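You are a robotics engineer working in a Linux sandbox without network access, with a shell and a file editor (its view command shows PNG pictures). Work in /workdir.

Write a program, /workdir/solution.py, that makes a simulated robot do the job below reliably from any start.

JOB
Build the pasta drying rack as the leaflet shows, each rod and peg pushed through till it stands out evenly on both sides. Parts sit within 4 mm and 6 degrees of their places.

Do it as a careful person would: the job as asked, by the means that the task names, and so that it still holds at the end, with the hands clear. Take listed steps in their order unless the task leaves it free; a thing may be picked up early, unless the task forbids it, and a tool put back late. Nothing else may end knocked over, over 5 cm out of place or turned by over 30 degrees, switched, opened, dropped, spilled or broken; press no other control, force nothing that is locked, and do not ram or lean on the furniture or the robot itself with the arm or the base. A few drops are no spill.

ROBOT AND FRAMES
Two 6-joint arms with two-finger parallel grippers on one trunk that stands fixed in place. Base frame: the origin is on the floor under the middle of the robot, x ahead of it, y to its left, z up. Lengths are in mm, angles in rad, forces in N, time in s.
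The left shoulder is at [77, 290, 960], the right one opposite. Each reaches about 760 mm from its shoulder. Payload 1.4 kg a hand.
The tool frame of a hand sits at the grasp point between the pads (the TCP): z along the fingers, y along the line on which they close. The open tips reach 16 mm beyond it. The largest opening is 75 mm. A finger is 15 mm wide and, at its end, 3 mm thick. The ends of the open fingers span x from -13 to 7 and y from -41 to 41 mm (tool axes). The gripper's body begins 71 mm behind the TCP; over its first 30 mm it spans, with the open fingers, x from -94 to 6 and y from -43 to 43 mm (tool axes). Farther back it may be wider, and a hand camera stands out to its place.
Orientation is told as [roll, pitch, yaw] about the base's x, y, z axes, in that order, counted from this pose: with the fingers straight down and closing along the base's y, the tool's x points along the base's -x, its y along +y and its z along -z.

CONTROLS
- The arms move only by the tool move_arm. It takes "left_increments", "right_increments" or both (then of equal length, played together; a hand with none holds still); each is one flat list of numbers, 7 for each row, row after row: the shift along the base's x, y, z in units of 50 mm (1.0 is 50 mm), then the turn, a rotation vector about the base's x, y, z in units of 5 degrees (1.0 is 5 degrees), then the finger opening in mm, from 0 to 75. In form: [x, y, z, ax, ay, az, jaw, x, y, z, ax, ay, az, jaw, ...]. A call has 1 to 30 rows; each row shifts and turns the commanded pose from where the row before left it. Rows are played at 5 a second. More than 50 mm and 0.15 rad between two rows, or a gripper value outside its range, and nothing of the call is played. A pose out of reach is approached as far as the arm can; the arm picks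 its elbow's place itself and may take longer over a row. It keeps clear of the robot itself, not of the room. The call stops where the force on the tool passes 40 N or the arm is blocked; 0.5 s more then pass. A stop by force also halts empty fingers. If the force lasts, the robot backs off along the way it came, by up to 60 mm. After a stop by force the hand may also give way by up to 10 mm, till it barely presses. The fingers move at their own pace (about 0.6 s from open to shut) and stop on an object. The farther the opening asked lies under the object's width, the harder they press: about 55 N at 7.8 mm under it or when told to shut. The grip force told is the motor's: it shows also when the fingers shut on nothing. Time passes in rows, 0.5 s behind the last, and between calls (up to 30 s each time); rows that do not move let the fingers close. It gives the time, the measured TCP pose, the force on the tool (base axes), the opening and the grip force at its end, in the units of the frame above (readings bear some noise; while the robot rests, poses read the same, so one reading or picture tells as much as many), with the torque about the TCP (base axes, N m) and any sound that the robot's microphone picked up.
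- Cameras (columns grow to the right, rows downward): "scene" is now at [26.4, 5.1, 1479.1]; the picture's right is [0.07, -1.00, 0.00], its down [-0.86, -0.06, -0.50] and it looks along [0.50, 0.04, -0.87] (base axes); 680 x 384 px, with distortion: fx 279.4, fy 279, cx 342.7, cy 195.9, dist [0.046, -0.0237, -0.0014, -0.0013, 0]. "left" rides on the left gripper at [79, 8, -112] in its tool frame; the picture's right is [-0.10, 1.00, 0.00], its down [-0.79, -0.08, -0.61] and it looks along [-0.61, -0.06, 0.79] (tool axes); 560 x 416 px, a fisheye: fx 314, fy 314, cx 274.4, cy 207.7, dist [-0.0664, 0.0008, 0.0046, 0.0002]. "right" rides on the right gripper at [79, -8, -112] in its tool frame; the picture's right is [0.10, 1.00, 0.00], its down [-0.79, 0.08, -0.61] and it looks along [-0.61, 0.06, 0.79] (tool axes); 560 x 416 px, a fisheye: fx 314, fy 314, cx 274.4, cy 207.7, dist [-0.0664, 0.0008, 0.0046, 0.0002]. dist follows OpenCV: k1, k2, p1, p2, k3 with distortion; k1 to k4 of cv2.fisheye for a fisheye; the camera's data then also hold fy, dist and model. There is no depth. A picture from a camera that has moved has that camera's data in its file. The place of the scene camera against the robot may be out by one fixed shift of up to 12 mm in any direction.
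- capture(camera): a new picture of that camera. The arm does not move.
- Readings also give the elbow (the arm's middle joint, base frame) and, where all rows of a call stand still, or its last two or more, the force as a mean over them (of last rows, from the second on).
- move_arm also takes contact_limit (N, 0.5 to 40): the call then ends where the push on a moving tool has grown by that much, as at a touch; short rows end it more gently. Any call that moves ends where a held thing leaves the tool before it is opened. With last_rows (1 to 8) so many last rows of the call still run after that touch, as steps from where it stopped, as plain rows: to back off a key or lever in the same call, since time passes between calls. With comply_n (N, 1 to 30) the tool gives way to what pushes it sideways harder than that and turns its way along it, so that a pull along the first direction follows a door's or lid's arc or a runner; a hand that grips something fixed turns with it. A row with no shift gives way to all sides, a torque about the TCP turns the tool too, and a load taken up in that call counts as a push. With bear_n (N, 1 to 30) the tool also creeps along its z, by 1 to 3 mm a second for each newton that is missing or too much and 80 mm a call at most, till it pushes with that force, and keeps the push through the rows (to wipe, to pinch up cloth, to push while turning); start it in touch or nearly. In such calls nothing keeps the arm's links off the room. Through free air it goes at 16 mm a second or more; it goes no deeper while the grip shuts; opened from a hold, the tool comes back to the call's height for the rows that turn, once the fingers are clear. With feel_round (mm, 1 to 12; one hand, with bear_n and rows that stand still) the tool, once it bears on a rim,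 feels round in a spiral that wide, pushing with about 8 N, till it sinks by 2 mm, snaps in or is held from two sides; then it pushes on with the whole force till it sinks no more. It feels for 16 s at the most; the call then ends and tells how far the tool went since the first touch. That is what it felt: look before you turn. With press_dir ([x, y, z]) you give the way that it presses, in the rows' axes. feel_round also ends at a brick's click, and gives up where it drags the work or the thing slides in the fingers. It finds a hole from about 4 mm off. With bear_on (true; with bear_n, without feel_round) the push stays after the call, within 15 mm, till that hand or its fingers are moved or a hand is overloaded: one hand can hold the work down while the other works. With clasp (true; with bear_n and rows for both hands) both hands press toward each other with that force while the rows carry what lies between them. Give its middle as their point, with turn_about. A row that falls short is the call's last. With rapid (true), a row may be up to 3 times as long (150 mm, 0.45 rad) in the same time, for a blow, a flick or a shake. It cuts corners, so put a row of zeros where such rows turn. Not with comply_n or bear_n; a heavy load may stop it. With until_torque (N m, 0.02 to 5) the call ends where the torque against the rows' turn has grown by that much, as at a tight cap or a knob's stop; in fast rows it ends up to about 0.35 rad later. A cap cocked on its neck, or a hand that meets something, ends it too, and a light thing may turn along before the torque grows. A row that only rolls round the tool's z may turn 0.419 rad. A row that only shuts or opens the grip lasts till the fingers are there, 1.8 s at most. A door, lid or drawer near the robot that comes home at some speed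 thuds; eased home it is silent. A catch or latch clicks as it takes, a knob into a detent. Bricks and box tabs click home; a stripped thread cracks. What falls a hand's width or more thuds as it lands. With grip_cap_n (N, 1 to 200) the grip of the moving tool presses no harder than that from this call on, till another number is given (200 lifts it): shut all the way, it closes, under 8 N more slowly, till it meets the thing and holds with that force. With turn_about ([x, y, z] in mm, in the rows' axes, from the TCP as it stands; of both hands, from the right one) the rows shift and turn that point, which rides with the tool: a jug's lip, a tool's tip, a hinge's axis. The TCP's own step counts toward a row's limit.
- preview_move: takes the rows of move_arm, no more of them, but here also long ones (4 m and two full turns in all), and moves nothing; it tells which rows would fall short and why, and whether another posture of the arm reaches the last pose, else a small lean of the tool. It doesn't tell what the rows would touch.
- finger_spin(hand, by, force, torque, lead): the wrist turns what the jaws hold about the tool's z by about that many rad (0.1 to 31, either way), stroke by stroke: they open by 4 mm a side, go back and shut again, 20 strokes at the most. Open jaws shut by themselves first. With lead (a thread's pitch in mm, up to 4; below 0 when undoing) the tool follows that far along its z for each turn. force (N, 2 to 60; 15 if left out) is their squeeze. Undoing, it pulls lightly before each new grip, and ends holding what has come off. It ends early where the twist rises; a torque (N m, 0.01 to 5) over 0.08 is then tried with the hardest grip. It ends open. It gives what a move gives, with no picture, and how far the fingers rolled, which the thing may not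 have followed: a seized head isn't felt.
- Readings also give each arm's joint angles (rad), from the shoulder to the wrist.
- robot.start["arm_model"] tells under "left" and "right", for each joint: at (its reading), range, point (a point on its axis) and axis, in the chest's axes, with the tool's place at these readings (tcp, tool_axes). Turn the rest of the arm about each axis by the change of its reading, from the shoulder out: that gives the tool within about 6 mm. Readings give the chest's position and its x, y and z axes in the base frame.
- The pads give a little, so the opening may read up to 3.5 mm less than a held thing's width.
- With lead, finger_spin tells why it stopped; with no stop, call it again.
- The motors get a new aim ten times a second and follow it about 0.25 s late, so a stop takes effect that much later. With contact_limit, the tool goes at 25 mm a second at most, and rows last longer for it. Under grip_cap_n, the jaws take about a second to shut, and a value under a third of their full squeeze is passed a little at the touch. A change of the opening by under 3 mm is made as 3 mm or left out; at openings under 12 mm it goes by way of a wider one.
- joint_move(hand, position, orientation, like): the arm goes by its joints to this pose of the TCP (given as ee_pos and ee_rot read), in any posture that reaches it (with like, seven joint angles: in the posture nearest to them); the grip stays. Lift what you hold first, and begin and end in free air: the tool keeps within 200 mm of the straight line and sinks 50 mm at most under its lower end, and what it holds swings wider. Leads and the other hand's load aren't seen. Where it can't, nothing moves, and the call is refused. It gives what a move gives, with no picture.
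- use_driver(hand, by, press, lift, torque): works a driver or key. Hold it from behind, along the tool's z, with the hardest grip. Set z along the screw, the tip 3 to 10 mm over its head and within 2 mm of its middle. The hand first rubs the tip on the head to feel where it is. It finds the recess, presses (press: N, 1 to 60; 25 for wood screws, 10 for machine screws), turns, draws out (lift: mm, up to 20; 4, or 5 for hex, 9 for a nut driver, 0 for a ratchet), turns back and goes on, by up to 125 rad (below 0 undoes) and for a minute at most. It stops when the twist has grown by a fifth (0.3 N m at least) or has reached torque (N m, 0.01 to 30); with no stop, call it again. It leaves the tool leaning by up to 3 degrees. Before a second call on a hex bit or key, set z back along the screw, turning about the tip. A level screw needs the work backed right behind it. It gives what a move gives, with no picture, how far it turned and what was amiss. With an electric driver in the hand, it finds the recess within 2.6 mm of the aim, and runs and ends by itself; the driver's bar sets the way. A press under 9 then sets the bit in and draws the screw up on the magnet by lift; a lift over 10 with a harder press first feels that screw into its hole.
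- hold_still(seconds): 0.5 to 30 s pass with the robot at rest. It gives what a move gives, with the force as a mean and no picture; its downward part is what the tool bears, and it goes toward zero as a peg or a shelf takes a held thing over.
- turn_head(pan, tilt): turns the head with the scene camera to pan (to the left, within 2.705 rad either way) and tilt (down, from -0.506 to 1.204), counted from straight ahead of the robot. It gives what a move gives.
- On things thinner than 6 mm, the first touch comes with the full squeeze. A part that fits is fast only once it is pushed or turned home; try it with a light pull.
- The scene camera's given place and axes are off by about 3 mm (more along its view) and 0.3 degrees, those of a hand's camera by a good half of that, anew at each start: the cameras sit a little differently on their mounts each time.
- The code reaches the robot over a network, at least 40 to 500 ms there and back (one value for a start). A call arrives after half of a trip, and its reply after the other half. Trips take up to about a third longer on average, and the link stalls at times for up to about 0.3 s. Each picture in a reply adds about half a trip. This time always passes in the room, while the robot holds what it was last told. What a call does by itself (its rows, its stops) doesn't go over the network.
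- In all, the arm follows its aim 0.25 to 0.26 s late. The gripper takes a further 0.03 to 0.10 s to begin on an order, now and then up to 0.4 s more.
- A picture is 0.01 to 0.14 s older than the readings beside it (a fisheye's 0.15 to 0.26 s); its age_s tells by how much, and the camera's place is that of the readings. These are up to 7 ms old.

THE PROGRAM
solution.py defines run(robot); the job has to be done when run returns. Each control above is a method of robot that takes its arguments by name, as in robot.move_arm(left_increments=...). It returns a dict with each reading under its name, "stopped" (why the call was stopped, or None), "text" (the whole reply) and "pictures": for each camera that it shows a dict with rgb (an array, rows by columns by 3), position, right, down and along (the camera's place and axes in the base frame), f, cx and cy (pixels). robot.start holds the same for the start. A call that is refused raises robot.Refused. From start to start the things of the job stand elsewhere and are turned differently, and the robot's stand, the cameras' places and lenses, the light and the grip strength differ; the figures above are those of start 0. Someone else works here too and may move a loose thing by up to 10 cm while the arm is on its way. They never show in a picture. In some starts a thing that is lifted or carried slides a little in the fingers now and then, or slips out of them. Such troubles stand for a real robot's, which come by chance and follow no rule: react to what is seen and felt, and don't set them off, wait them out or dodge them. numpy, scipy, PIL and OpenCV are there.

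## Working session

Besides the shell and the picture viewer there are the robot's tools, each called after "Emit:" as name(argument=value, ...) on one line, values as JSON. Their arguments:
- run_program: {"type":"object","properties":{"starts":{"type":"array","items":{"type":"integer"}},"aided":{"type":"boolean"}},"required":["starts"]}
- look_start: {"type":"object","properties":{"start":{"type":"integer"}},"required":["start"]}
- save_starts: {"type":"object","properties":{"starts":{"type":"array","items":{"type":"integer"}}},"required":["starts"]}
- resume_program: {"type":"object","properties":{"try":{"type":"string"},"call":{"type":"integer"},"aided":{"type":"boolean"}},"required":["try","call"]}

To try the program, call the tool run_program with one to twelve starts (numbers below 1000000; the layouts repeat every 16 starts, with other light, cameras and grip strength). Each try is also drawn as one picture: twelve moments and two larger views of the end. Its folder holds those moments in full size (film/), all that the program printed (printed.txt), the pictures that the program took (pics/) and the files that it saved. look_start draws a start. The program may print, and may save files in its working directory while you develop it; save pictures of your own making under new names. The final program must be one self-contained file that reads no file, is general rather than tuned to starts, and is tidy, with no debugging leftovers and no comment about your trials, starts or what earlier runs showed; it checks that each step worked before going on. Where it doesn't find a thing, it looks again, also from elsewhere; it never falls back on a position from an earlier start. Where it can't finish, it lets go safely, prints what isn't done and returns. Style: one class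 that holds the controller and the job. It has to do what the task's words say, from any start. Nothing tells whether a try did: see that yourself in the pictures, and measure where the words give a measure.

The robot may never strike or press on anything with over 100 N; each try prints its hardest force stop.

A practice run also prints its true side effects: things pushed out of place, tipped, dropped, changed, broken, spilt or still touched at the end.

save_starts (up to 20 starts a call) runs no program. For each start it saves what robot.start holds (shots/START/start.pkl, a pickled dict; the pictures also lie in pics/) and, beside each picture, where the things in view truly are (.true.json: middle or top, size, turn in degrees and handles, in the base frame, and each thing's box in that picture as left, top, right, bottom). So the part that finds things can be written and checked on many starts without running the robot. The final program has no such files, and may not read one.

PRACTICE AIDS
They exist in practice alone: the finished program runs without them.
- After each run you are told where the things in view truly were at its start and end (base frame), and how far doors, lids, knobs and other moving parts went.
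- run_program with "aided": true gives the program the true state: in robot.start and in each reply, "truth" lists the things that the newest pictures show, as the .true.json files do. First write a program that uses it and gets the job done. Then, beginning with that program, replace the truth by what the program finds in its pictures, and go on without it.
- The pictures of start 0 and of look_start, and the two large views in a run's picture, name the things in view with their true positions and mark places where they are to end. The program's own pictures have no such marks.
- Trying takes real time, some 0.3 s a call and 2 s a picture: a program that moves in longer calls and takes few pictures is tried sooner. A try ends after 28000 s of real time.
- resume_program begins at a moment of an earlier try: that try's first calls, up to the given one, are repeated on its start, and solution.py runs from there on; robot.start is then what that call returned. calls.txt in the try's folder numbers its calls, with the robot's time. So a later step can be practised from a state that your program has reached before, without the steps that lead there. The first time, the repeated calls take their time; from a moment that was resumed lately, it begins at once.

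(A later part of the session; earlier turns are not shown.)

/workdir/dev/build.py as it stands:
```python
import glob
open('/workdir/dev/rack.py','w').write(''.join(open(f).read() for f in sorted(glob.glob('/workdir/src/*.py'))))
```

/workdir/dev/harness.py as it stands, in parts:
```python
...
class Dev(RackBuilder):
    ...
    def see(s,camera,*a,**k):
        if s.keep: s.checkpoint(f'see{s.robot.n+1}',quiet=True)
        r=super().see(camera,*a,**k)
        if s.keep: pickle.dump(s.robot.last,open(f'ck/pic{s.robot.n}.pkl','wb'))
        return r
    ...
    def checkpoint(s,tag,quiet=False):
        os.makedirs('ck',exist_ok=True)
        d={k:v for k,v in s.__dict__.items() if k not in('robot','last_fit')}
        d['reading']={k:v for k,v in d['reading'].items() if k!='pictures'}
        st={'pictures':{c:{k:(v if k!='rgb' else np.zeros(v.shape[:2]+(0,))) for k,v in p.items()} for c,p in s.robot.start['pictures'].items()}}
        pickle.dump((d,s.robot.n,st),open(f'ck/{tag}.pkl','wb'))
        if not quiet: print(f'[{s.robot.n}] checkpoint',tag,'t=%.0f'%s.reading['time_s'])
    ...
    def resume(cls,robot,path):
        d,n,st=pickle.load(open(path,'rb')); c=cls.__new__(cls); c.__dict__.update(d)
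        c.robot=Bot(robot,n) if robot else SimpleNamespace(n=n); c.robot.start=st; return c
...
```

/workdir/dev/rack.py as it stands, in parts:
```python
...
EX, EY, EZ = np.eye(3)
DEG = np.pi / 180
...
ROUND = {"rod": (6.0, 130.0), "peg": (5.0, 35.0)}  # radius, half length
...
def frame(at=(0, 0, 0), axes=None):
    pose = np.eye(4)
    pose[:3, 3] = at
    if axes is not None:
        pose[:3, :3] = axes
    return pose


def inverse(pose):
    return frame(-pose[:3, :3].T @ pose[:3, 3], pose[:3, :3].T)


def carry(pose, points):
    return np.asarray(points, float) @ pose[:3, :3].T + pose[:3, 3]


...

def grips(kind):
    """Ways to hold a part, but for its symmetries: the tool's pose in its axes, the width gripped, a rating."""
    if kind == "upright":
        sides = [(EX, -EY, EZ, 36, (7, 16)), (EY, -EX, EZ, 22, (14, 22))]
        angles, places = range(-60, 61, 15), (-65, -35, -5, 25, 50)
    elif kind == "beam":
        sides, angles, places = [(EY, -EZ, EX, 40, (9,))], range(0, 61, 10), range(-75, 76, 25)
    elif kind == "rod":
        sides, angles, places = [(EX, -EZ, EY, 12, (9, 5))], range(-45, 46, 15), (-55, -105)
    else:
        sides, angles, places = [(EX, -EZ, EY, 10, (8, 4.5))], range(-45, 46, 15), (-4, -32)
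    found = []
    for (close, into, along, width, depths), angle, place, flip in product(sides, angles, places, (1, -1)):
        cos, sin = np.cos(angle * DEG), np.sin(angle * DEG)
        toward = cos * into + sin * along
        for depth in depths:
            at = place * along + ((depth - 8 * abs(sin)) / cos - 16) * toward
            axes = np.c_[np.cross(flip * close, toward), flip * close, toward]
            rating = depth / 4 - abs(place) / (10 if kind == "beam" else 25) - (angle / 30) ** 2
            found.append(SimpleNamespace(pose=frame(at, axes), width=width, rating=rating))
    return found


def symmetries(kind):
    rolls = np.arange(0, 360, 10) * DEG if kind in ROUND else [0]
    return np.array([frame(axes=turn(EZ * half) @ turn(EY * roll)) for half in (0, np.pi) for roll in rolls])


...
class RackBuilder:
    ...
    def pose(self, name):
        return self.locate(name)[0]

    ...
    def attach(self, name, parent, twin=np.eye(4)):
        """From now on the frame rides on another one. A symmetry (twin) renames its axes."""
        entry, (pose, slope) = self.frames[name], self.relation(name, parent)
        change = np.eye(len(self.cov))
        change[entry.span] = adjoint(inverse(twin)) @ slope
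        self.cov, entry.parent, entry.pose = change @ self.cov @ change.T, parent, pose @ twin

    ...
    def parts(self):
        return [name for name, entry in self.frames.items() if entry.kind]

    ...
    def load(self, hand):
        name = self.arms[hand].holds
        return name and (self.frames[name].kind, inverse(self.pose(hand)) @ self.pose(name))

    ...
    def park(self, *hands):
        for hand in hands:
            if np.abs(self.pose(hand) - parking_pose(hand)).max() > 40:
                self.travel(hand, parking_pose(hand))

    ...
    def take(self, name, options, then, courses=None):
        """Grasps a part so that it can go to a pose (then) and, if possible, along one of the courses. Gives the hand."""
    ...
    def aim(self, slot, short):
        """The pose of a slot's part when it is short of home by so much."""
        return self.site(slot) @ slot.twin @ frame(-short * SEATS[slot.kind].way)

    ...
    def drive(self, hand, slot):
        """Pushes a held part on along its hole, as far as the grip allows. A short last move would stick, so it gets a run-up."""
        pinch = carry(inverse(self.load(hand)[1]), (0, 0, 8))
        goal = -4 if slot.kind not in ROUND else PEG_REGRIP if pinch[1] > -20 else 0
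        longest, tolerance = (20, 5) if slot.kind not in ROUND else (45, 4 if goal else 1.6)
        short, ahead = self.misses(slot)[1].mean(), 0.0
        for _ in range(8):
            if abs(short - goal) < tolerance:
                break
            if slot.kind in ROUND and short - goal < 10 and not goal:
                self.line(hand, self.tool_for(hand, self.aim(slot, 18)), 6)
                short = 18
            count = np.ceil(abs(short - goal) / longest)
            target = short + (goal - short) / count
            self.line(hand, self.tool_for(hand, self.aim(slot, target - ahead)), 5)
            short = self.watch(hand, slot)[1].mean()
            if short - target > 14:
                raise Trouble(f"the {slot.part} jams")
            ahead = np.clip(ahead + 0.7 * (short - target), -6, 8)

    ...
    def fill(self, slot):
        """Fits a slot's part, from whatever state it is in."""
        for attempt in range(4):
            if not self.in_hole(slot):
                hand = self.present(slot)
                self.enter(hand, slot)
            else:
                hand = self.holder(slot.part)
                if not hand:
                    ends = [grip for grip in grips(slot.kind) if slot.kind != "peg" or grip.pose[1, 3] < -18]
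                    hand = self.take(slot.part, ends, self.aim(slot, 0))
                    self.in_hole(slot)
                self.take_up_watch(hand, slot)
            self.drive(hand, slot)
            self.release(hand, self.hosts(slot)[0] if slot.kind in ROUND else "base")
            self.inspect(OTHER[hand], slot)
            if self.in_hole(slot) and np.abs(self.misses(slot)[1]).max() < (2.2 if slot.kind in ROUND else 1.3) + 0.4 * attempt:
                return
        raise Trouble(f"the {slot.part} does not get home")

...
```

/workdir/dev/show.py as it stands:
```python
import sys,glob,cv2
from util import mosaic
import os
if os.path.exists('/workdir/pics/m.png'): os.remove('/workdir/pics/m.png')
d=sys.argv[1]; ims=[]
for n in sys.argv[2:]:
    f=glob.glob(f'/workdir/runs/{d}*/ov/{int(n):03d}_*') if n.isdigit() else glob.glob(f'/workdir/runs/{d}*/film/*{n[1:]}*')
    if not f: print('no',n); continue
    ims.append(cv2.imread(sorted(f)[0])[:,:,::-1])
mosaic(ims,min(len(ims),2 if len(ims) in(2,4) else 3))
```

View /workdir/pics/m.png

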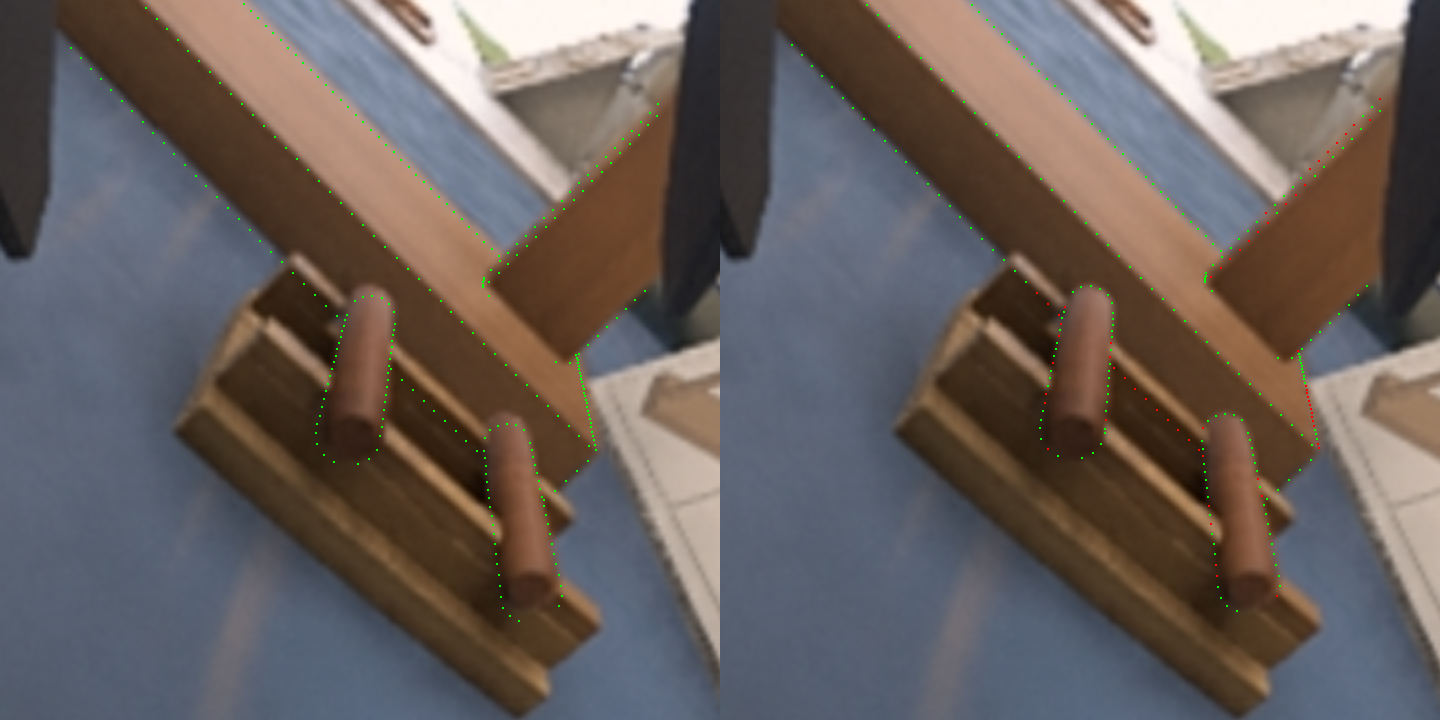

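```bash
cd /workdir && cat > solution.py <<'EOF'
import sys; sys.path.insert(0,'/workdir/dev')
from harness import *
@guarded
def run(robot):
    c=Dev.resume(robot,'/workdir/runs/017_start0/ck/beam.pkl'); c.quiet=True
    c.slots=[SimpleNamespace(kind=kind, x=x, part=None, twin=np.eye(4), done=False) for kind, x in STEPS]
    for s,n in zip(c.slots,['upright 0','upright 1','beam']): s.part=n
    for n in ('upright 0','upright 1'): c.attach(n,'beam')
    for k,slot in enumerate(c.slots[3:6]):
        used=[s.part for s in c.slots]
        slot.part=min([n for n in c.parts() if n.startswith(slot.kind) and n not in used],key=lambda n:c.pose(n)[0,3])
        t=time.time()
        try: c.fill(slot)
        except Trouble as e:
            print('TROUBLE',e,c.robot.hold_still(seconds=1)['right_finger_gap'],inverse(c.pose(slot.part))@c.pose('right')); c.see('right'); c.see('left'); return
        c.park(*HANDS); c.checkpoint(f's{k+3}'); print('real',time.time()-t)
EOF
```

```text
(no output)
```

Emit:
resume_program(try="017_start0", call=156)

```text
start 0: the program ran to its end; ended at 366 s after 11 calls; force stops 0; side effects: none; picture: runs/020_start0/film.png
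truly, at the start (base frame, mm): rack base middle [559.0, 46.0, 751.0], turned -95.0 degrees; top beam middle [587.0, 208.0, 754.0], turned -92.0 degrees; upright middle [537.0, 305.0, 751.0], turned 6.0 degrees; locking peg middle [613.0, -128.0, 761.0], turned -89.0 degrees; upright middle [534.0, 408.0, 751.0], turned 20.0 degrees; locking peg middle [653.0, -128.0, 761.0], turned -89.0 degrees; drying rod middle [356.0, -257.0, 762.0], turned -93.0 degrees; drying rod middle [394.0, -259.0, 762.0], turned -93.0 degrees; drying rod middle [432.0, -261.0, 762.0], turned -93.0 degrees; drying rod middle [470.0, -263.0, 762.0], turned -93.0 degrees; drying rod middle [508.0, -265.0, 762.0], turned -93.0 degrees; rod rest middle [432.0, -261.0, 751.0], turned -93.0 degrees
truly, at the end (base frame, mm): rack base middle [559.0, 46.0, 751.0], turned -95.0 degrees; top beam middle [559.0, 46.0, 946.0], turned -95.0 degrees; upright middle [447.0, 56.0, 864.0], turned -95.0 degrees; locking peg middle [613.0, -127.0, 761.0], turned -87.0 degrees; upright middle [670.0, 37.0, 864.0], turned -95.0 degrees; locking peg middle [653.0, -127.0, 761.0], turned -89.0 degrees; drying rod middle [356.0, -257.0, 762.0], turned -93.0 degrees; drying rod middle [394.0, -259.0, 762.0], turned -93.0 degrees; drying rod middle [432.0, -261.0, 762.0], turned -93.0 degrees; drying rod middle [470.0, -263.0, 762.0], turned -93.0 degrees; drying rod middle [508.0, -265.0, 762.0], turned -93.0 degrees; peg rest middle [633.0, -128.0, 750.0], turned -89.0 degrees; rod rest middle [432.0, -261.0, 751.0], turned -93.0 degrees; leaflet middle [855.0, -62.0, 873.0], turned -83.0 degrees
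[156] tip peg 0 [ -45.7  -126.57 -206.21] [ 0.3  -0.01  5.26] [1.96 1.83 1.59]
[159] see right bae:0.91/509 up0:0.61/166 ro4:0.76/153 pe1:0.76/105
[162] grasp peg 0 25 [-0.25  1.09  0.13 -0.   -0.    0.01]
[163] grasp peg 0 0 [-0.8   1.12  0.41 -0.    0.    0.  ]
[164] closed peg 0 0.0 39.0
TROUBLE the fingers did not close on the peg 0 0.0 [[  0.    -1.     0.01   2.32]
 [ -0.71   0.     0.71 -43.48]
 [ -0.71  -0.01  -0.71  12.6 ]
 [  0.     0.     0.     1.  ]]
[166] see right pe1:0.65/123
real 11 s
```

```bash
cd /workdir/dev && python show.py 020 162 166
```

```text
(no output)
```

```bash
cd /workdir && python - <<'EOF'
p='src/a_geometry.py'; s=open(p).read()
a=s.index('def grips('); b=s.index('def symmetries(')
s=s[:a]+'''def grips(kind, in_hole=False):
    """Ways to hold a part, but for its symmetries: the tool's pose in its axes, the width gripped, a rating.
    The pads cross the part's long axis at a place, lean along it, and reach past it by a depth."""
    if kind == "upright":
        sides = [(EX, -EY, EZ, 36, (7, 16)), (EY, -EX, EZ, 22, (14, 22))]
        angles, places = range(-60, 61, 15), (-65, -35, -5, 25, 50)
    elif kind == "beam":
        sides, angles, places = [(EY, -EZ, EX, 40, (9,))], range(0, 61, 10), range(-75, 76, 25)
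    elif kind == "rod":
        sides, angles, places = [(EX, -EZ, EY, 12, (9, 5))], range(-45, 46, 15), (-60, -105)
    else:
        sides, angles, places = [(EX, -EZ, EY, 10, (8, 4.5))], range(-45, 46, 15), (-29, -32) if in_hole else (-3,)
    found = []
    for (close, into, along, width, depths), angle, place, flip in product(sides, angles, places, (1, -1)):
        cos, sin = np.cos(angle * DEG), np.sin(angle * DEG)
        toward = cos * into + sin * along
        for depth in depths:
            uncovered = max(15 - depth / max(abs(sin), 0.01), 0) / cos
            at = (place + np.sign(sin) * uncovered / 2) * along + ((depth - 7.5 * abs(sin)) / cos - 16) * toward
            axes = np.c_[np.cross(flip * close, toward), flip * close, toward]
            rating = depth / (1.5 if kind in ROUND else 4) - abs(place) / (10 if kind == "beam" else 25) - (angle / 30) ** 2
            found.append(SimpleNamespace(pose=frame(at, axes), width=width, rating=rating))
    return found


'''+s[b:]
open(p,'w').write(s)
p='src/g_fitting.py'; s=open(p).read()
s=s.replace('''                    ends = [grip for grip in grips(slot.kind) if slot.kind != "peg" or grip.pose[1, 3] < -18]
                    hand = self.take(slot.part, ends, self.aim(slot, 0))
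''','''                    hand = self.take(slot.part, grips(slot.kind, in_hole=True), self.aim(slot, 0))
''')
s=s.replace("pinch = carry(inverse(self.load(hand)[1]), (0, 0, 8))\n        goal","pinch = carry(inverse(self.load(hand)[1]), (0, 0, 12))\n        goal")
open(p,'w').write(s)
EOF
python dev/build.py; cd dev; python -c "
from rack import *
for g in grips('peg',True)[:28:2]: print(np.round([carry(g.pose,(x,0,16))[1:] for x in (-8,7)],1).ravel())"
```

```text
[-40.    3.  -29.4  -7.6]
[-28.6  -8.4 -39.3   2.3]
[-43.    3.  -32.4  -7.6]
[-31.6  -8.4 -42.3   2.3]
[-38.4  -0.2 -25.4  -7.7]
[-24.5  -8.2 -37.5  -0.8]
[-41.4  -0.2 -28.4  -7.7]
[-27.5  -8.2 -40.5  -0.8]
[-38.4  -4.  -23.9  -7.9]
[-22.9  -8.1 -37.4  -4.2]
[-41.4  -4.  -26.9  -7.9]
[-25.9  -8.1 -40.4  -4.2]
[-37.  -8. -22.  -8.]
[-21.  -8. -36.  -8.]
```

Emit:
resume_program(try="017_start0", call=156)

```text
start 0: the program ran to its end; ended at 369 s after 12 calls; force stops 0; side effects: stendi peg is still touched; picture: runs/021_start0/film.png
truly, at the start (base frame, mm): rack base middle [559.0, 46.0, 751.0], turned -95.0 degrees; top beam middle [587.0, 208.0, 754.0], turned -92.0 degrees; upright middle [537.0, 305.0, 751.0], turned 6.0 degrees; locking peg middle [613.0, -128.0, 761.0], turned -89.0 degrees; upright middle [534.0, 408.0, 751.0], turned 20.0 degrees; locking peg middle [653.0, -128.0, 761.0], turned -89.0 degrees; drying rod middle [356.0, -257.0, 762.0], turned -93.0 degrees; drying rod middle [394.0, -259.0, 762.0], turned -93.0 degrees; drying rod middle [432.0, -261.0, 762.0], turned -93.0 degrees; drying rod middle [470.0, -263.0, 762.0], turned -93.0 degrees; drying rod middle [508.0, -265.0, 762.0], turned -93.0 degrees; rod rest middle [432.0,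 -261.0, 751.0], turned -93.0 degrees
truly, at the end (base frame, mm): rack base middle [559.0, 46.0, 751.0], turned -95.0 degrees; top beam middle [559.0, 46.0, 946.0], turned -95.0 degrees; upright middle [447.0, 56.0, 864.0], turned -95.0 degrees; locking peg middle [612.0, -129.0, 815.0], turned -89.0 degrees; upright middle [670.0, 37.0, 864.0], turned -95.0 degrees; locking peg middle [651.0, -128.0, 761.0], turned -89.0 degrees; drying rod middle [356.0, -257.0, 762.0], turned -93.0 degrees; drying rod middle [394.0, -259.0, 762.0], turned -93.0 degrees; drying rod middle [432.0, -261.0, 762.0], turned -93.0 degrees; drying rod middle [470.0, -263.0, 762.0], turned -93.0 degrees; drying rod middle [508.0, -265.0, 762.0], turned -93.0 degrees; peg rest middle [631.0, -128.0, 750.0], turned -89.0 degrees; rod rest middle [432.0, -261.0, 751.0], turned -93.0 degrees; leaflet middle [855.0, -62.0, 873.0], turned -83.0 degrees
[156] tip peg 0 [ -45.7  -126.57 -206.21] [ 0.3  -0.01  5.26] [1.96 1.83 1.59]
[162] grasp peg 0 25 [ 0.68  0.17 -1.24 -0.    0.    0.  ]
[163] grasp peg 0 0 [-1.21 -1.07 -0.54  0.01 -0.   -0.  ]
[164] closed peg 0 8.5 54.4
TROUBLE no hand can take the peg 0 to its place 8.5 [[ 0.    1.   -0.    0.  ]
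 [ 0.86 -0.   -0.5   1.77]
 [-0.5  -0.   -0.86 10.68]
 [ 0.    0.    0.    1.  ]]
[167] see right bae:1.00/685 pe0:0.80/104 pe1:0.34/198
real 14 s
```

```bash
cd /workdir && ls src dev && wc -l src/*.py && cat src/a_geometry.py src/b_head.py
```

```text
dev:
__pycache__
build.py
calib.pkl
ctl.py
harness.py
lib.py
measure.py
rack.py
refit.py
selfcol.pkl
show.py
t1.py
t10.py
t11.py
t12.py
t2.py
t3.py
t4.py
t5.py
t6.py
t7.py
t8.py
t9.py
util.py

src:
a_geometry.py
b_head.py
c_filter.py
d_search.py
d_seeing.py
e_motion.py
f_holding.py
g_fitting.py
h_job.py
  464 src/a_geometry.py
   59 src/b_head.py
  280 src/c_filter.py
  105 src/d_search.py
   96 src/d_seeing.py
  174 src/e_motion.py
  173 src/f_holding.py
  158 src/g_fitting.py
   13 src/h_job.py
 1522 total
"""Builds the pasta drying rack: two uprights, the top beam, two locking pegs, five rods.

The arms' own readings are far coarser than the fits, so one Kalman filter holds the poses of
all parts and the errors of arms and cameras. It is fed with the parts' edges in the pictures
of all three cameras, and every fit is aimed, made and checked through it.
Lengths are in mm, angles in rad unless a name or a comment says degrees.
"""
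from collections import namedtuple
from itertools import product
from types import SimpleNamespace

import cv2
import numpy as np
from scipy.ndimage import binary_opening, gaussian_filter1d
from scipy.sparse.csgraph import dijkstra
from scipy.spatial import ConvexHull
from scipy.spatial.distance import cdist
from scipy.spatial.transform import Rotation

HANDS = ("left", "right")
OTHER = {"left": "right", "right": "left"}
EX, EY, EZ = np.eye(3)
DEG = np.pi / 180
Match = namedtuple("Match", "share length ends")

# The kit. All parts have the axes of the finished rack: x along the beam, y along the rods, z up.
TABLE_Z = 740.0  # first guess, refined by the filter
WORK_AREA = ((130.0, -720.0), (900.0, 720.0))
KIT = {"base": 1, "beam": 1, "upright": 2, "rod": 5, "peg": 2}
NAMES = [kind if count == 1 else f"{kind} {k}" for kind, count in KIT.items() for k in range(count)]
MORTISE_X = 112.0
ROD_PITCH = 38.0
FOOT_Z, SHOULDER_Z, PEG_HOLE_Z, TOP_Z = -101.0, 69.0, 103.6, 122.0  # on an upright
UPRIGHT_Z, BEAM_Z = 112.0, 195.0  # their middles over the base's middle
ROUND = {"rod": (6.0, 130.0), "peg": (5.0, 35.0)}  # radius, half length
# How each part goes in, in its own axes: the way, how far from the rim to home, and its leading tips.
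SEATS = {
    "upright": SimpleNamespace(way=-EZ, deep=21.0, tips=np.array([-TOP_Z * EZ])),
    "beam": SimpleNamespace(way=-EZ, deep=53.0, tips=np.array([(MORTISE_X, 0, -14), (-MORTISE_X, 0, -14)])),
    "peg": SimpleNamespace(way=EY, deep=46.0, tips=np.array([35 * EY])),
    "rod": SimpleNamespace(way=EY, deep=150.0, tips=np.array([130 * EY])),
}
# The leaflet's steps: each part and its place along the base, the far ones first.
STEPS = [("upright", MORTISE_X), ("upright", -MORTISE_X), ("beam", 0), ("peg", MORTISE_X), ("peg", -MORTISE_X)]
STEPS += [("rod", ROD_PITCH * hole) for hole in (2, 1, 0, -1, -2)]

# The arm. Joints: heading, shoulder, elbow, wrist pitch, wrist side, roll.
JOINT_LOW = np.array([-2.5, -1.536, 0.035, -1.536, -1.536, -2.059])
JOINT_HIGH = np.array([2.5, 2.059, 3.054, 1.536, 1.536, 2.059])
JOINT_LEVER = np.array([550.0, 550, 450, 280, 220, 160])  # about how far the hand goes for each rad
UPPER_ARM, FOREARM, WRIST = 264.0, np.array([245.0, 0, 60]), 74.0
WRIST_TO_TCP = np.array([166.3, 0, -44.0])
TOOL_ON_WRIST = np.array([[0, 0, 1.0], [0, 1, 0], [-1, 0, 0]])
FINGERS_DOWN = np.diag([-1.0, 1, -1])


def unit(v):
    v = np.asarray(v, float)
    return v / np.maximum(np.linalg.norm(v, axis=-1, keepdims=True), 1e-12)


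def turn(vector):
    """The rotation matrix of a rotation vector."""
    return cv2.Rodrigues(np.asarray(vector, float))[0]


def turn_of(matrix):
    """The rotation vector of a rotation matrix or a pose."""
    return Rotation.from_matrix(matrix[:3, :3]).as_rotvec()


def frame(at=(0, 0, 0), axes=None):
    pose = np.eye(4)
    pose[:3, 3] = at
    if axes is not None:
        pose[:3, :3] = axes
    return pose


def inverse(pose):
    return frame(-pose[:3, :3].T @ pose[:3, 3], pose[:3, :3].T)


def carry(pose, points):
    return np.asarray(points, float) @ pose[:3, :3].T + pose[:3, 3]


def shifted(pose, by):
    return frame(by) @ pose


def nudge(step):
    """The pose of a small shift and turn, given as six numbers."""
    return frame(step[:3], turn(step[3:]))


def offset(pose):
    return np.r_[pose[:3, 3], turn_of(pose)]


def blend(start, end, share):
    """The pose at a share of the straight way between two poses."""
    rotation = turn(share * turn_of(end[:3, :3] @ start[:3, :3].T)) @ start[:3, :3]
    return frame(start[:3, 3] + share * (end[:3, 3] - start[:3, 3]), rotation)


def adjoint(pose):
    """Maps a small motion in a pose's own axes to the same motion in its parent's."""
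    matrix = np.zeros((6, 6))
    matrix[:3, :3] = matrix[3:, 3:] = pose[:3, :3]
    matrix[:3, 3:] = np.cross(pose[:3, 3], pose[:3, :3].T).T
    return matrix


def tool_axes(heading, lean, roll=0.0):
    """Fingers down, leaned toward a heading, and rolled about themselves."""
    return turn(EZ * heading) @ turn(-EY * lean) @ turn(EZ * roll) @ FINGERS_DOWN


def arm_root(hand):
    return np.array([60.0, 300.0 if hand == "left" else -300.0, 960.0])


def arm_chain(hand, joints):
    """The tool's pose, and a point and the axis of each joint."""
    axes = (EZ, EY, EY, EY, EZ, EX)
    links = (20 * EX, UPPER_ARM * EZ, FOREARM, WRIST * EX, 0 * EX, WRIST_TO_TCP)
    angles = joints - np.array([0, 0, np.pi / 2, 0, 0, 0])
    rotation, point, points, directions = np.eye(3), arm_root(hand), [], []
    for axis, link, angle in zip(axes, links, angles):
        points.append(point)
        directions.append(rotation @ axis)
        rotation = rotation @ turn(axis * angle)
        point = point + rotation @ link
    return frame(point, rotation @ TOOL_ON_WRIST), np.array(points), np.array(directions)


def arm_pose(hand, joints):
    return arm_chain(hand, joints)[0]


def link_centres(hand, joints):
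    """Centres of balls that fill the arm from the shoulder to the wrist."""
    points = arm_chain(hand, joints)[1]
    return np.vstack([np.linspace(points[i], points[i + 1], count) for i, count in ((1, 6), (2, 7), (3, 3))])


def arm_joints(hand, pose):
    """Joint angles for a pose or a stack of poses, and by how much the arm could reach farther."""
    rotation = pose[..., :3, :3] @ TOOL_ON_WRIST.T
    x, y, z = np.moveaxis(pose[..., :3, 3] - rotation @ WRIST_TO_TCP - arm_root(hand), -1, 0)
    heading = np.arctan2(y, x)
    cos, sin = np.cos(heading)[..., None], np.sin(heading)[..., None]
    ahead, aside = cos * rotation[..., 0, :] + sin * rotation[..., 1, :], cos * rotation[..., 1, :] - sin * rotation[..., 0, :]
    pitch = np.arctan2(-rotation[..., 2, 0], ahead[..., 0])
    out, up = np.hypot(x, y) - 20 - WRIST * np.cos(pitch), z + WRIST * np.sin(pitch)
    a, b, span = UPPER_ARM, np.linalg.norm(FOREARM), np.hypot(out, up)
    shoulder = np.arctan2(out, up) - np.arccos(np.clip((a * a + span * span - b * b) / (2 * a * span), -1, 1))
    elbow = np.arccos(np.clip((span * span - a * a - b * b) / (2 * a * b), -1, 1)) + np.arctan2(FOREARM[2], FOREARM[0])
    bend = (pitch - shoulder - elbow + 1.5 * np.pi) % (2 * np.pi) - np.pi
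    side, roll = np.arcsin(np.clip(aside[..., 0], -1, 1)), np.arctan2(-aside[..., 2], aside[..., 1])
    return np.stack([heading, shoulder, elbow, bend, side, roll], -1), a + b - span


def camera_pose(picture):
    u, _, v = np.linalg.svd(np.array([picture["right"], picture["down"], picture["along"]], float).T)
    return frame(picture["position"], u @ v)


def project(picture, points):
    """Pixels of points given in the camera's axes."""
    x, y, z = np.moveaxis(points, -1, 0)
    k = picture["dist"]
    if picture["model"] == "fisheye":
        radius = np.maximum(np.hypot(x, y), 1e-9)
        angle = np.arctan2(radius, z)
        s = np.minimum(angle * angle, 1.5)
        scale = angle * (1 + s * (k[0] + s * (k[1] + s * (k[2] + s * k[3])))) / radius
        u, v = x * scale, y * scale
    else:
        a, b = x / np.maximum(z, 1), y / np.maximum(z, 1)
        s = np.minimum(a * a + b * b, 2.5)
        scale = 1 + s * (k[0] + s * (k[1] + s * k[4]))
        u = a * scale + 2 * k[2] * a * b + k[3] * (s + 2 * a * a)
        v = b * scale + k[2] * (s + 2 * b * b) + 2 * k[3] * a * b
    return np.stack([picture["f"] * u + picture["cx"], picture["fy"] * v + picture["cy"]], -1)


def in_view(picture, pixels, border=6):
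    height, width = picture["rgb"].shape[:2]
    u, v = pixels[..., 0], pixels[..., 1]
    inside = (u > border) & (v > border) & (u < width - 1 - border) & (v < height - 1 - border)
    if picture["model"] == "fisheye":
        inside &= np.hypot(u - picture["cx"], v - picture["cy"]) < 305 - border
    return inside


def colours_at(image, pixels):
    pixels = pixels.astype(np.float32)
    return cv2.remap(image, pixels[..., 0], pixels[..., 1], cv2.INTER_LINEAR, borderMode=cv2.BORDER_REPLICATE)


def warmth(colours):
    """Above 0.1 on wood, about 0 on the robot, below 0 on the table."""
    return (colours[..., 0] - colours[..., 2]) / (colours[..., 0] + colours[..., 2] + 20)


def solid(points):
    """The planes of the convex hull of points; inside, all give values below 0."""
    return np.unique(ConvexHull(np.array(points, float)).equations.round(6), axis=0)


def corners(low, high):
    return np.array(list(product(*zip(low, high))), float)


def moved_solid(pose, planes):
    normals = planes[:, :3] @ pose[:3, :3].T
    return np.c_[normals, planes[:, 3] - normals @ pose[:3, 3]]


def hides(planes, eye, points, margin):
    """Whether a solid, grown by a margin, lies between the eye and each point."""
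    start = planes[:, :3] @ eye + planes[:, 3] - margin
    rate = (points - eye) @ planes[:, :3].T
    rate[np.abs(rate) < 1e-9] = 1e-9
    share = -start / rate
    enter, leave = np.where(rate < 0, share, 0).max(1), np.where(rate > 0, share, 1).min(1)
    return enter < np.minimum(leave, 1)


def straight_edge(start, end, face, other, kind="box", step=4.0):
    """Samples of an edge, a row each: point, direction, both faces' normals, length, kind."""
    start, end = np.array(start, float), np.array(end, float)
    length = np.linalg.norm(end - start)
    count = max(2, int(round((length - 2) / step)))
    shares = (1 + (np.arange(count) + 0.5) * (length - 2) / count) / length
    code = ("box", "rim", "outline").index(kind)
    return [np.r_[start + s * (end - start), unit(end - start), face, other, length / count, code] for s in shares]


def box_edges(low, high, keep=lambda point: True):
    rows, bounds = [], np.array([low, high], float)
    for axis, i, j in product(range(3), (0, 1), (0, 1)):
        u, v = (axis + 1) % 3, (axis + 2) % 3
        ends = bounds.copy()
        ends[:, u], ends[:, v] = bounds[i, u], bounds[j, v]
        rows += straight_edge(*ends, np.eye(3)[u] * (2 * i - 1), np.eye(3)[v] * (2 * j - 1))
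    return [row for row in rows if keep(row[:3])]


def mortise_edges(half_height):
    rows = []
    for x, side, wall in product((-MORTISE_X, MORTISE_X), (-1, 1), (EX, EY, -EX, -EY)):
        middle, along = np.array([x, 0, side * half_height]) + 11.3 * wall, 11.3 * np.cross(EZ, wall)
        rows += straight_edge(middle - along, middle + along, side * EZ, -wall, "rim", 2.5)
    return rows


def ring_edges(middle, radius, face, other, code):
    """Samples of a circle about y; face and other give the normals as (radial, axial)."""
    rows = []
    for angle in np.arange(16) * np.pi / 8:
        out = np.array([np.cos(angle), 0, np.sin(angle)])
        normals = [unit(n[0] * out + n[1] * EY) for n in (face, other)]
        rows.append(np.r_[middle + radius * out, np.cross(EY, out), *normals, radius * np.pi / 8, code])
    return rows


def make_shape(boxes, edges=(), solids=None):
    """A shape: its edges, its convex solids, and points all over its surface with their normals."""
    skin = []
    for (low, high), axis, side in product(boxes, range(3), (0, 1)):
        ticks = [np.linspace(a, b, int((b - a) // 9) + 2) for a, b in zip(low, high)]
        ticks[axis] = [(low, high)[side][axis]]
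        skin += [np.r_[point, np.eye(3)[axis] * (2 * side - 1)] for point in product(*ticks)]
    skin = np.array(skin)
    return SimpleNamespace(edges=np.array(edges).reshape(-1, 14), skin=skin[:, :3], normals=skin[:, 3:],
                           solids=solids or [solid(corners(*box)) for box in boxes],
                           radius=np.linalg.norm(skin[:, :3], axis=1).max())


def round_shape(radius, half):
    edges = []
    for side in (-1, 1):
        edges += ring_edges(EY * side * (half - 1.5), radius, (1, 0), (1, side), 2)
        edges += ring_edges(EY * side * half, radius - 1.5, (0, side), (1, side), 2)
    prism = [(radius * np.cos(a), y, radius * np.sin(a)) for a in np.arange(12) * np.pi / 6 for y in (-half, half)]
    inner = radius * 0.75
    return make_shape([((-inner, -half, -inner), (inner, half, inner))], edges, [solid(prism)])


def rest_shape(half_x, half_y, rail_y, height):
    """A plate with two rails."""
    rails = [((-half_x, y - 4, -3), (half_x, y + 4, height - 3)) for y in (-rail_y, rail_y)]
    return make_shape([((-half_x, -half_y, -3), (half_x, half_y, 3))] + rails)


def kit_shapes():
    base, beam = ((-140, -75, -11), (140, 75, 11)), ((-135, -20, -14), (135, 20, 14))
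    body, tenons = ((-18, -11, FOOT_Z), (18, 11, SHOULDER_Z)), ((-11, -11, -TOP_Z), (11, 11, TOP_Z))
    beam_edges = box_edges(*beam) + mortise_edges(14)
    upright_edges = box_edges(*body, keep=lambda p: abs(p[0]) > 11.5)
    upright_edges += box_edges(*tenons, keep=lambda p: abs(p[2]) < TOP_Z - 3 and not FOOT_Z - 1 < p[2] < SHOULDER_Z + 1)
    for out, end in product((EX, EY, -EX, -EY), (EZ, -EZ)):
        along, chamfer = np.cross(EZ, out), unit(out + end)
        for reach, z, face in ((9, TOP_Z, end), (11, TOP_Z - 2, out)):
            middle = reach * out + z * end
            upright_edges += straight_edge(middle - reach * along, middle + reach * along, face, chamfer, "outline", 3)
    for side in (-1, 1):
        upright_edges += ring_edges(np.array([0, 11 * side, PEG_HOLE_Z]), 5.3, (0, side), (-1, 0), 1)
        for hole in range(-2, 3):
            beam_edges += ring_edges(np.array([hole * ROD_PITCH, 20 * side, 0]), 6.3, (0, side), (-1, 0), 1)
    return {
        "base": make_shape([base], box_edges(*base) + mortise_edges(11)),
        "beam": make_shape([beam], beam_edges),
        "upright": make_shape([body, tenons], upright_edges),
        "rod": round_shape(*ROUND["rod"]),
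        "peg": round_shape(*ROUND["peg"]),
        "rod rest": rest_shape(95, 82, 78, 22),
        "peg rest": rest_shape(40, 34, 22, 21),
    }


def finger_corners(side):
    outline = [(7, 0, 16), (7, 3, 16), (-8, 0, 16), (-8, 3, 16), (7, 0, -71), (7, 24, -71), (7, 24, -52),
               (-72, 0, -71), (-72, 22, -71)]
    return np.array(outline, float) * (1, side, 1)


def finger_skin(side):
    ends = finger_corners(side)
    return np.vstack([np.linspace(ends[a], ends[b], 10) for a, b in ((0, 4), (1, 6), (2, 7), (3, 8))])


def depth_in(kind, points):
    """How far points lie outside a shape (below 0: inside)."""
    return np.min([(points @ planes[:, :3].T + planes[:, 3]).max(-1) for planes in SHAPES[kind].solids], 0)


def top_view(picture, view, height, cell, low, high):
    """A picture laid out on a level plane: the cells' places, and their colours (0 where it shows nothing)."""
    x, y = np.meshgrid(np.arange(low[0], high[0], cell), np.arange(low[1], high[1], cell), indexing="ij")
    places = np.stack([x, y, np.full_like(x, height)], -1)
    local = carry(inverse(view), places)
    pixels = project(picture, local)
    shown = in_view(picture, pixels, 1) & (local[..., 2] > 0)
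    return places, colours_at(picture["rgb"].astype(np.float32), pixels) * shown[..., None]


def largest_patch(mask):
    count, labels, stats, _ = cv2.connectedComponentsWithStats(mask.astype(np.uint8))
    return labels == 1 + stats[1:, cv2.CC_STAT_AREA].argmax() if count > 1 else mask


def outline_filled(mask):
    filled = np.zeros(mask.shape, np.uint8)
    if mask.any():
        cv2.fillConvexPoly(filled, cv2.convexHull(cv2.findNonZero(mask.astype(np.uint8))), 1)
    return filled > 0


def table_and_leaflet(colours):
    """Which cells of a top view show the table with what lies on it, and which the leaflet."""
    blue = (warmth(colours) < -0.05) & (colours[..., 2] > 55)
    table = outline_filled(binary_opening(blue, iterations=5))
    level = np.median(colours[blue & table, 2]) if table.any() else 255
    leaflet = outline_filled(largest_patch(binary_opening(table & (colours.min(-1) > 1.05 * level), iterations=2)))
    return table & ~leaflet, leaflet


def likeness(kind, lie, colours, table):
    """From 0 to 1, how much each colour of a top view is like that of a part's lit top."""
    red, green, blue = np.moveaxis(colours, -1, 0)
    wooden = np.clip(warmth(colours) * 8, 0, 1) * table
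    if kind == "rod":
        return wooden * np.clip(2 * (green / np.median(green[table]) - 1), 0, 1)
    if kind == "peg" and lie == 0:
        hue = (green - blue) / np.maximum(red - blue, 10)
        return wooden * np.clip(5 * (np.percentile(hue[wooden >= wooden.max()], 70) - hue), 0, 1)
    if kind.startswith("peg"):
        return wooden
    return wooden * np.clip(3.3 * (red / np.percentile(red[wooden >= wooden.max()], 60) - 0.6), 0, 1)


def stencil(kind, axes, cell):
    """Weights that give 1 on the top view of a part and 0 on anything even."""
    ticks = np.arange(-int(SHAPES[kind].radius / cell) - 6, int(SHAPES[kind].radius / cell) + 7) * cell
    points = np.stack(np.meshgrid(ticks, ticks, [0.0], indexing="ij"), -1)[:, :, 0] @ axes
    depth = depth_in(kind, points)
    from_hole = np.min([np.abs(points - middle).max(-1) - radius for middle, axis, radius in HOLES.get(kind, ())
                        if abs(axes[2] @ axis) > 0.5] + [np.full(depth.shape, 99)], 0)
    inside, around = (depth < -0.7) & (from_hole > 1), (depth > 1) & (depth < 9)
    weights = inside / inside.sum() - around / around.sum()
    if (from_hole < 0).any():
        hole, rim = from_hole < 0, inside & (from_hole < 10)
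        weights = 0.75 * weights + 0.25 * (rim / rim.sum() - hole / hole.sum())
    return weights.astype(np.float32)


def grips(kind, in_hole=False):
    """Ways to hold a part, but for its symmetries: the tool's pose in its axes, the width gripped, a rating.
    The pads cross the part's long axis at a place, lean along it, and reach past it by a depth."""
    if kind == "upright":
        sides = [(EX, -EY, EZ, 36, (7, 16)), (EY, -EX, EZ, 22, (14, 22))]
        angles, places = range(-60, 61, 15), (-65, -35, -5, 25, 50)
    elif kind == "beam":
        sides, angles, places = [(EY, -EZ, EX, 40, (9,))], range(0, 61, 10), range(-75, 76, 25)
    elif kind == "rod":
        sides, angles, places = [(EX, -EZ, EY, 12, (9, 5))], range(-45, 46, 15), (-60, -105)
    else:
        sides, angles, places = [(EX, -EZ, EY, 10, (8, 4.5))], range(-45, 46, 15), (-29, -32) if in_hole else (-3,)
    found = []
    for (close, into, along, width, depths), angle, place, flip in product(sides, angles, places, (1, -1)):
        cos, sin = np.cos(angle * DEG), np.sin(angle * DEG)
        toward = cos * into + sin * along
        for depth in depths:
            uncovered = max(15 - depth / max(abs(sin), 0.01), 0) / cos
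            at = (place + np.sign(sin) * uncovered / 2) * along + ((depth - 7.5 * abs(sin)) / cos - 16) * toward
            axes = np.c_[np.cross(flip * close, toward), flip * close, toward]
            rating = depth / (1.5 if kind in ROUND else 4) - abs(place) / (10 if kind == "beam" else 25) - (angle / 30) ** 2
            found.append(SimpleNamespace(pose=frame(at, axes), width=width, rating=rating))
    return found


def symmetries(kind):
    rolls = np.arange(0, 360, 10) * DEG if kind in ROUND else [0]
    return np.array([frame(axes=turn(EZ * half) @ turn(EY * roll)) for half in (0, np.pi) for roll in rolls])


def nearest_twin(kind, pose):
    """The symmetry of a part that is nearest to a pose."""
    twin = frame(axes=turn(EZ * (np.pi if pose[1, 1] < 0 else 0)))
    rest = inverse(twin) @ pose
    return twin @ frame(axes=turn(EY * np.arctan2(rest[0, 2], rest[0, 0]) * (kind in ROUND)))


def parking_pose(hand):
    """Out of the way and out of the head camera's view of the kit."""
    return frame((300, 480 if hand == "left" else -480, 1020), tool_axes(0, 10 * DEG))


SHAPES = kit_shapes()
MORTISES = [(EX * x, EZ, 10) for x in (-MORTISE_X, MORTISE_X)]
HOLES = {"base": MORTISES, "upright": [(EZ * PEG_HOLE_Z, EY, 4.5)],
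         "beam": MORTISES + [(EX * ROD_PITCH * k, EY, 5) for k in range(-2, 3)]}
# How each part can lie, the usual way first: its axes, and the heights of its middle and its top over the table.
LIES = {
    "base": [(np.eye(3), 11, 22)],
    "beam": [(np.eye(3), 14, 28), (turn(EX * np.pi / 2), 20, 40)],
    "upright": [(np.c_[EY, EZ, EX], 11, 22), (np.c_[EZ, -EY, EX], 18, 36)],
    "rod": [(np.eye(3), 22, 22), (np.eye(3), 6, 6)],
    "peg": [(np.eye(3), 21, 21), (np.eye(3), 5, 5)],
    "peg rest": [(np.eye(3), 3, 10)],
}
FINGERS = {side: solid(finger_corners(side)) for side in (-1, 1)}
PALM = make_shape((
    ((-94, -44, -92), (7, 44, -63)),  # the plate that the fingers run on
    ((-76, -32, -200), (-12, 32, -92)),  # the motors
    ((-12, -14, -130), (70, 14, -108)),  # the camera's stalk
))
CAMERA_BOX = make_shape([((-16, -16, -28), (16, 16, 2))])  # in the camera's axes
LINK_RADIUS = 45.0
PLATFORM = make_shape([((150, -420, 860), (190, 420, 900))]).skin[::5]  # the front edge of the robot's stand

# The filter's idea of the arms.
JOINT_OFFSET = np.array([0.01, 0.01, 0.012, 0.06, 0.04, 0.06])
JOINT_PLAY = np.array([0.0005, 0.0007, 0.0007, 0.0015, 0.0015, 0.0015])
TOOL_WANDER = np.array([0.9, 0.9, 0.9, 0.2, 0.2, 0.2])
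FRICTION_LAG = np.array([4, 14, 9, 9, 9, 8]) / 1000  # how far a moving joint trails its aim
RUN_UP = np.array([8, 18, 18, 18, 10, 10]) / 1000  # the way after which a joint stops repeatably
PLAY = {"upright": 20, "beam": 20, "rod": 16, "peg": 16}  # how much wider than a part the fingers open
SPOT_SCORE = {"base": (0.6,), "beam": (0.68, 0.62), "upright": (0.62, 0.62), "rod": (0.48, 0.48), "peg": (0.45, 0.62)}
FOUND_SHARE = 0.55  # of a part's expected edges
TURN_LEVER = np.array([1, 1, 1, 40.0, 40, 40])  # weighs turns against shifts
PEG_REGRIP = 31.0  # how far short of home a peg that is held at its middle has to be let go
SHORT = "a row fell short"


class Trouble(Exception):
    """A step did not work."""


class RackBuilder:
    """The controller and the job."""

    def __init__(self, robot):
        self.robot, self.reading = robot, robot.start
        self.random = np.random.default_rng(0)
        self.frames, self.arms, self.cov = {}, {}, np.zeros((0, 0))
        self.rests, self.leaflet, self.picture, self.fits = {}, np.zeros((0, 3)), None, {}
        self.slots = [SimpleNamespace(kind=kind, x=x, part=None, twin=np.eye(4), done=False) for kind, x in STEPS]
        self.add_frame("table", None, frame((0, 0, TABLE_Z)), (0, 0, 3, 0, 0, 0))
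        for hand in HANDS:
            self.add_arm(hand)

    def add_arm(self, hand):
        """Takes an arm into the filter. Its readings are least off with the fingers down, ahead of the shoulder."""
        tool, gap = self.read_tool(hand), self.reading[hand + "_finger_gap"]
        usual = frame(arm_root(hand) + (330, 0, -100), FINGERS_DOWN)
        arm = self.arms[hand] = SimpleNamespace(
            span=self.add_states(6), errors=np.zeros(6), joints=arm_joints(hand, usual)[0],
            command=tool, drag=np.zeros(6), gap=gap, jaw=float(np.clip(gap, 0, 75)), holds=None, width=0)
        self.cov[arm.span, arm.span] = np.diag(JOINT_OFFSET ** 2)
        self.add_frame(hand + " root", None, np.eye(4), np.zeros(6))
        self.loosen(hand + " root", (30, 30, 30, 0.4, 0.9, 0.4), about=arm_root(hand))
        self.add_frame(hand, hand + " root", np.eye(4), np.zeros(6))
        self.assume(hand, "table", inverse(self.pose("table")) @ usual, (4, 4, 4, None, None, None))
        self.loosen(hand, TOOL_WANDER)
        arm.joints = arm_joints(hand, tool)[0]
        mount = inverse(tool) @ camera_pose(self.reading["pictures"][hand])
        self.add_frame(hand + " camera", hand, mount, (1.5, 1.5, 1.5, 0.2, 0.2, 0.2))

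    def read_tool(self, hand):
        axes = Rotation.from_euler("xyz", self.reading[hand + "_ee_rot"]).as_matrix() @ FINGERS_DOWN
        return frame(self.reading[hand + "_ee_pos"], axes)

    def take_reading(self, reply):
        self.reading = reply
        for hand in HANDS:
            self.follow_arm(hand, arm_joints(hand, self.read_tool(hand))[0])
            self.arms[hand].gap = reply[hand + "_finger_gap"]
```

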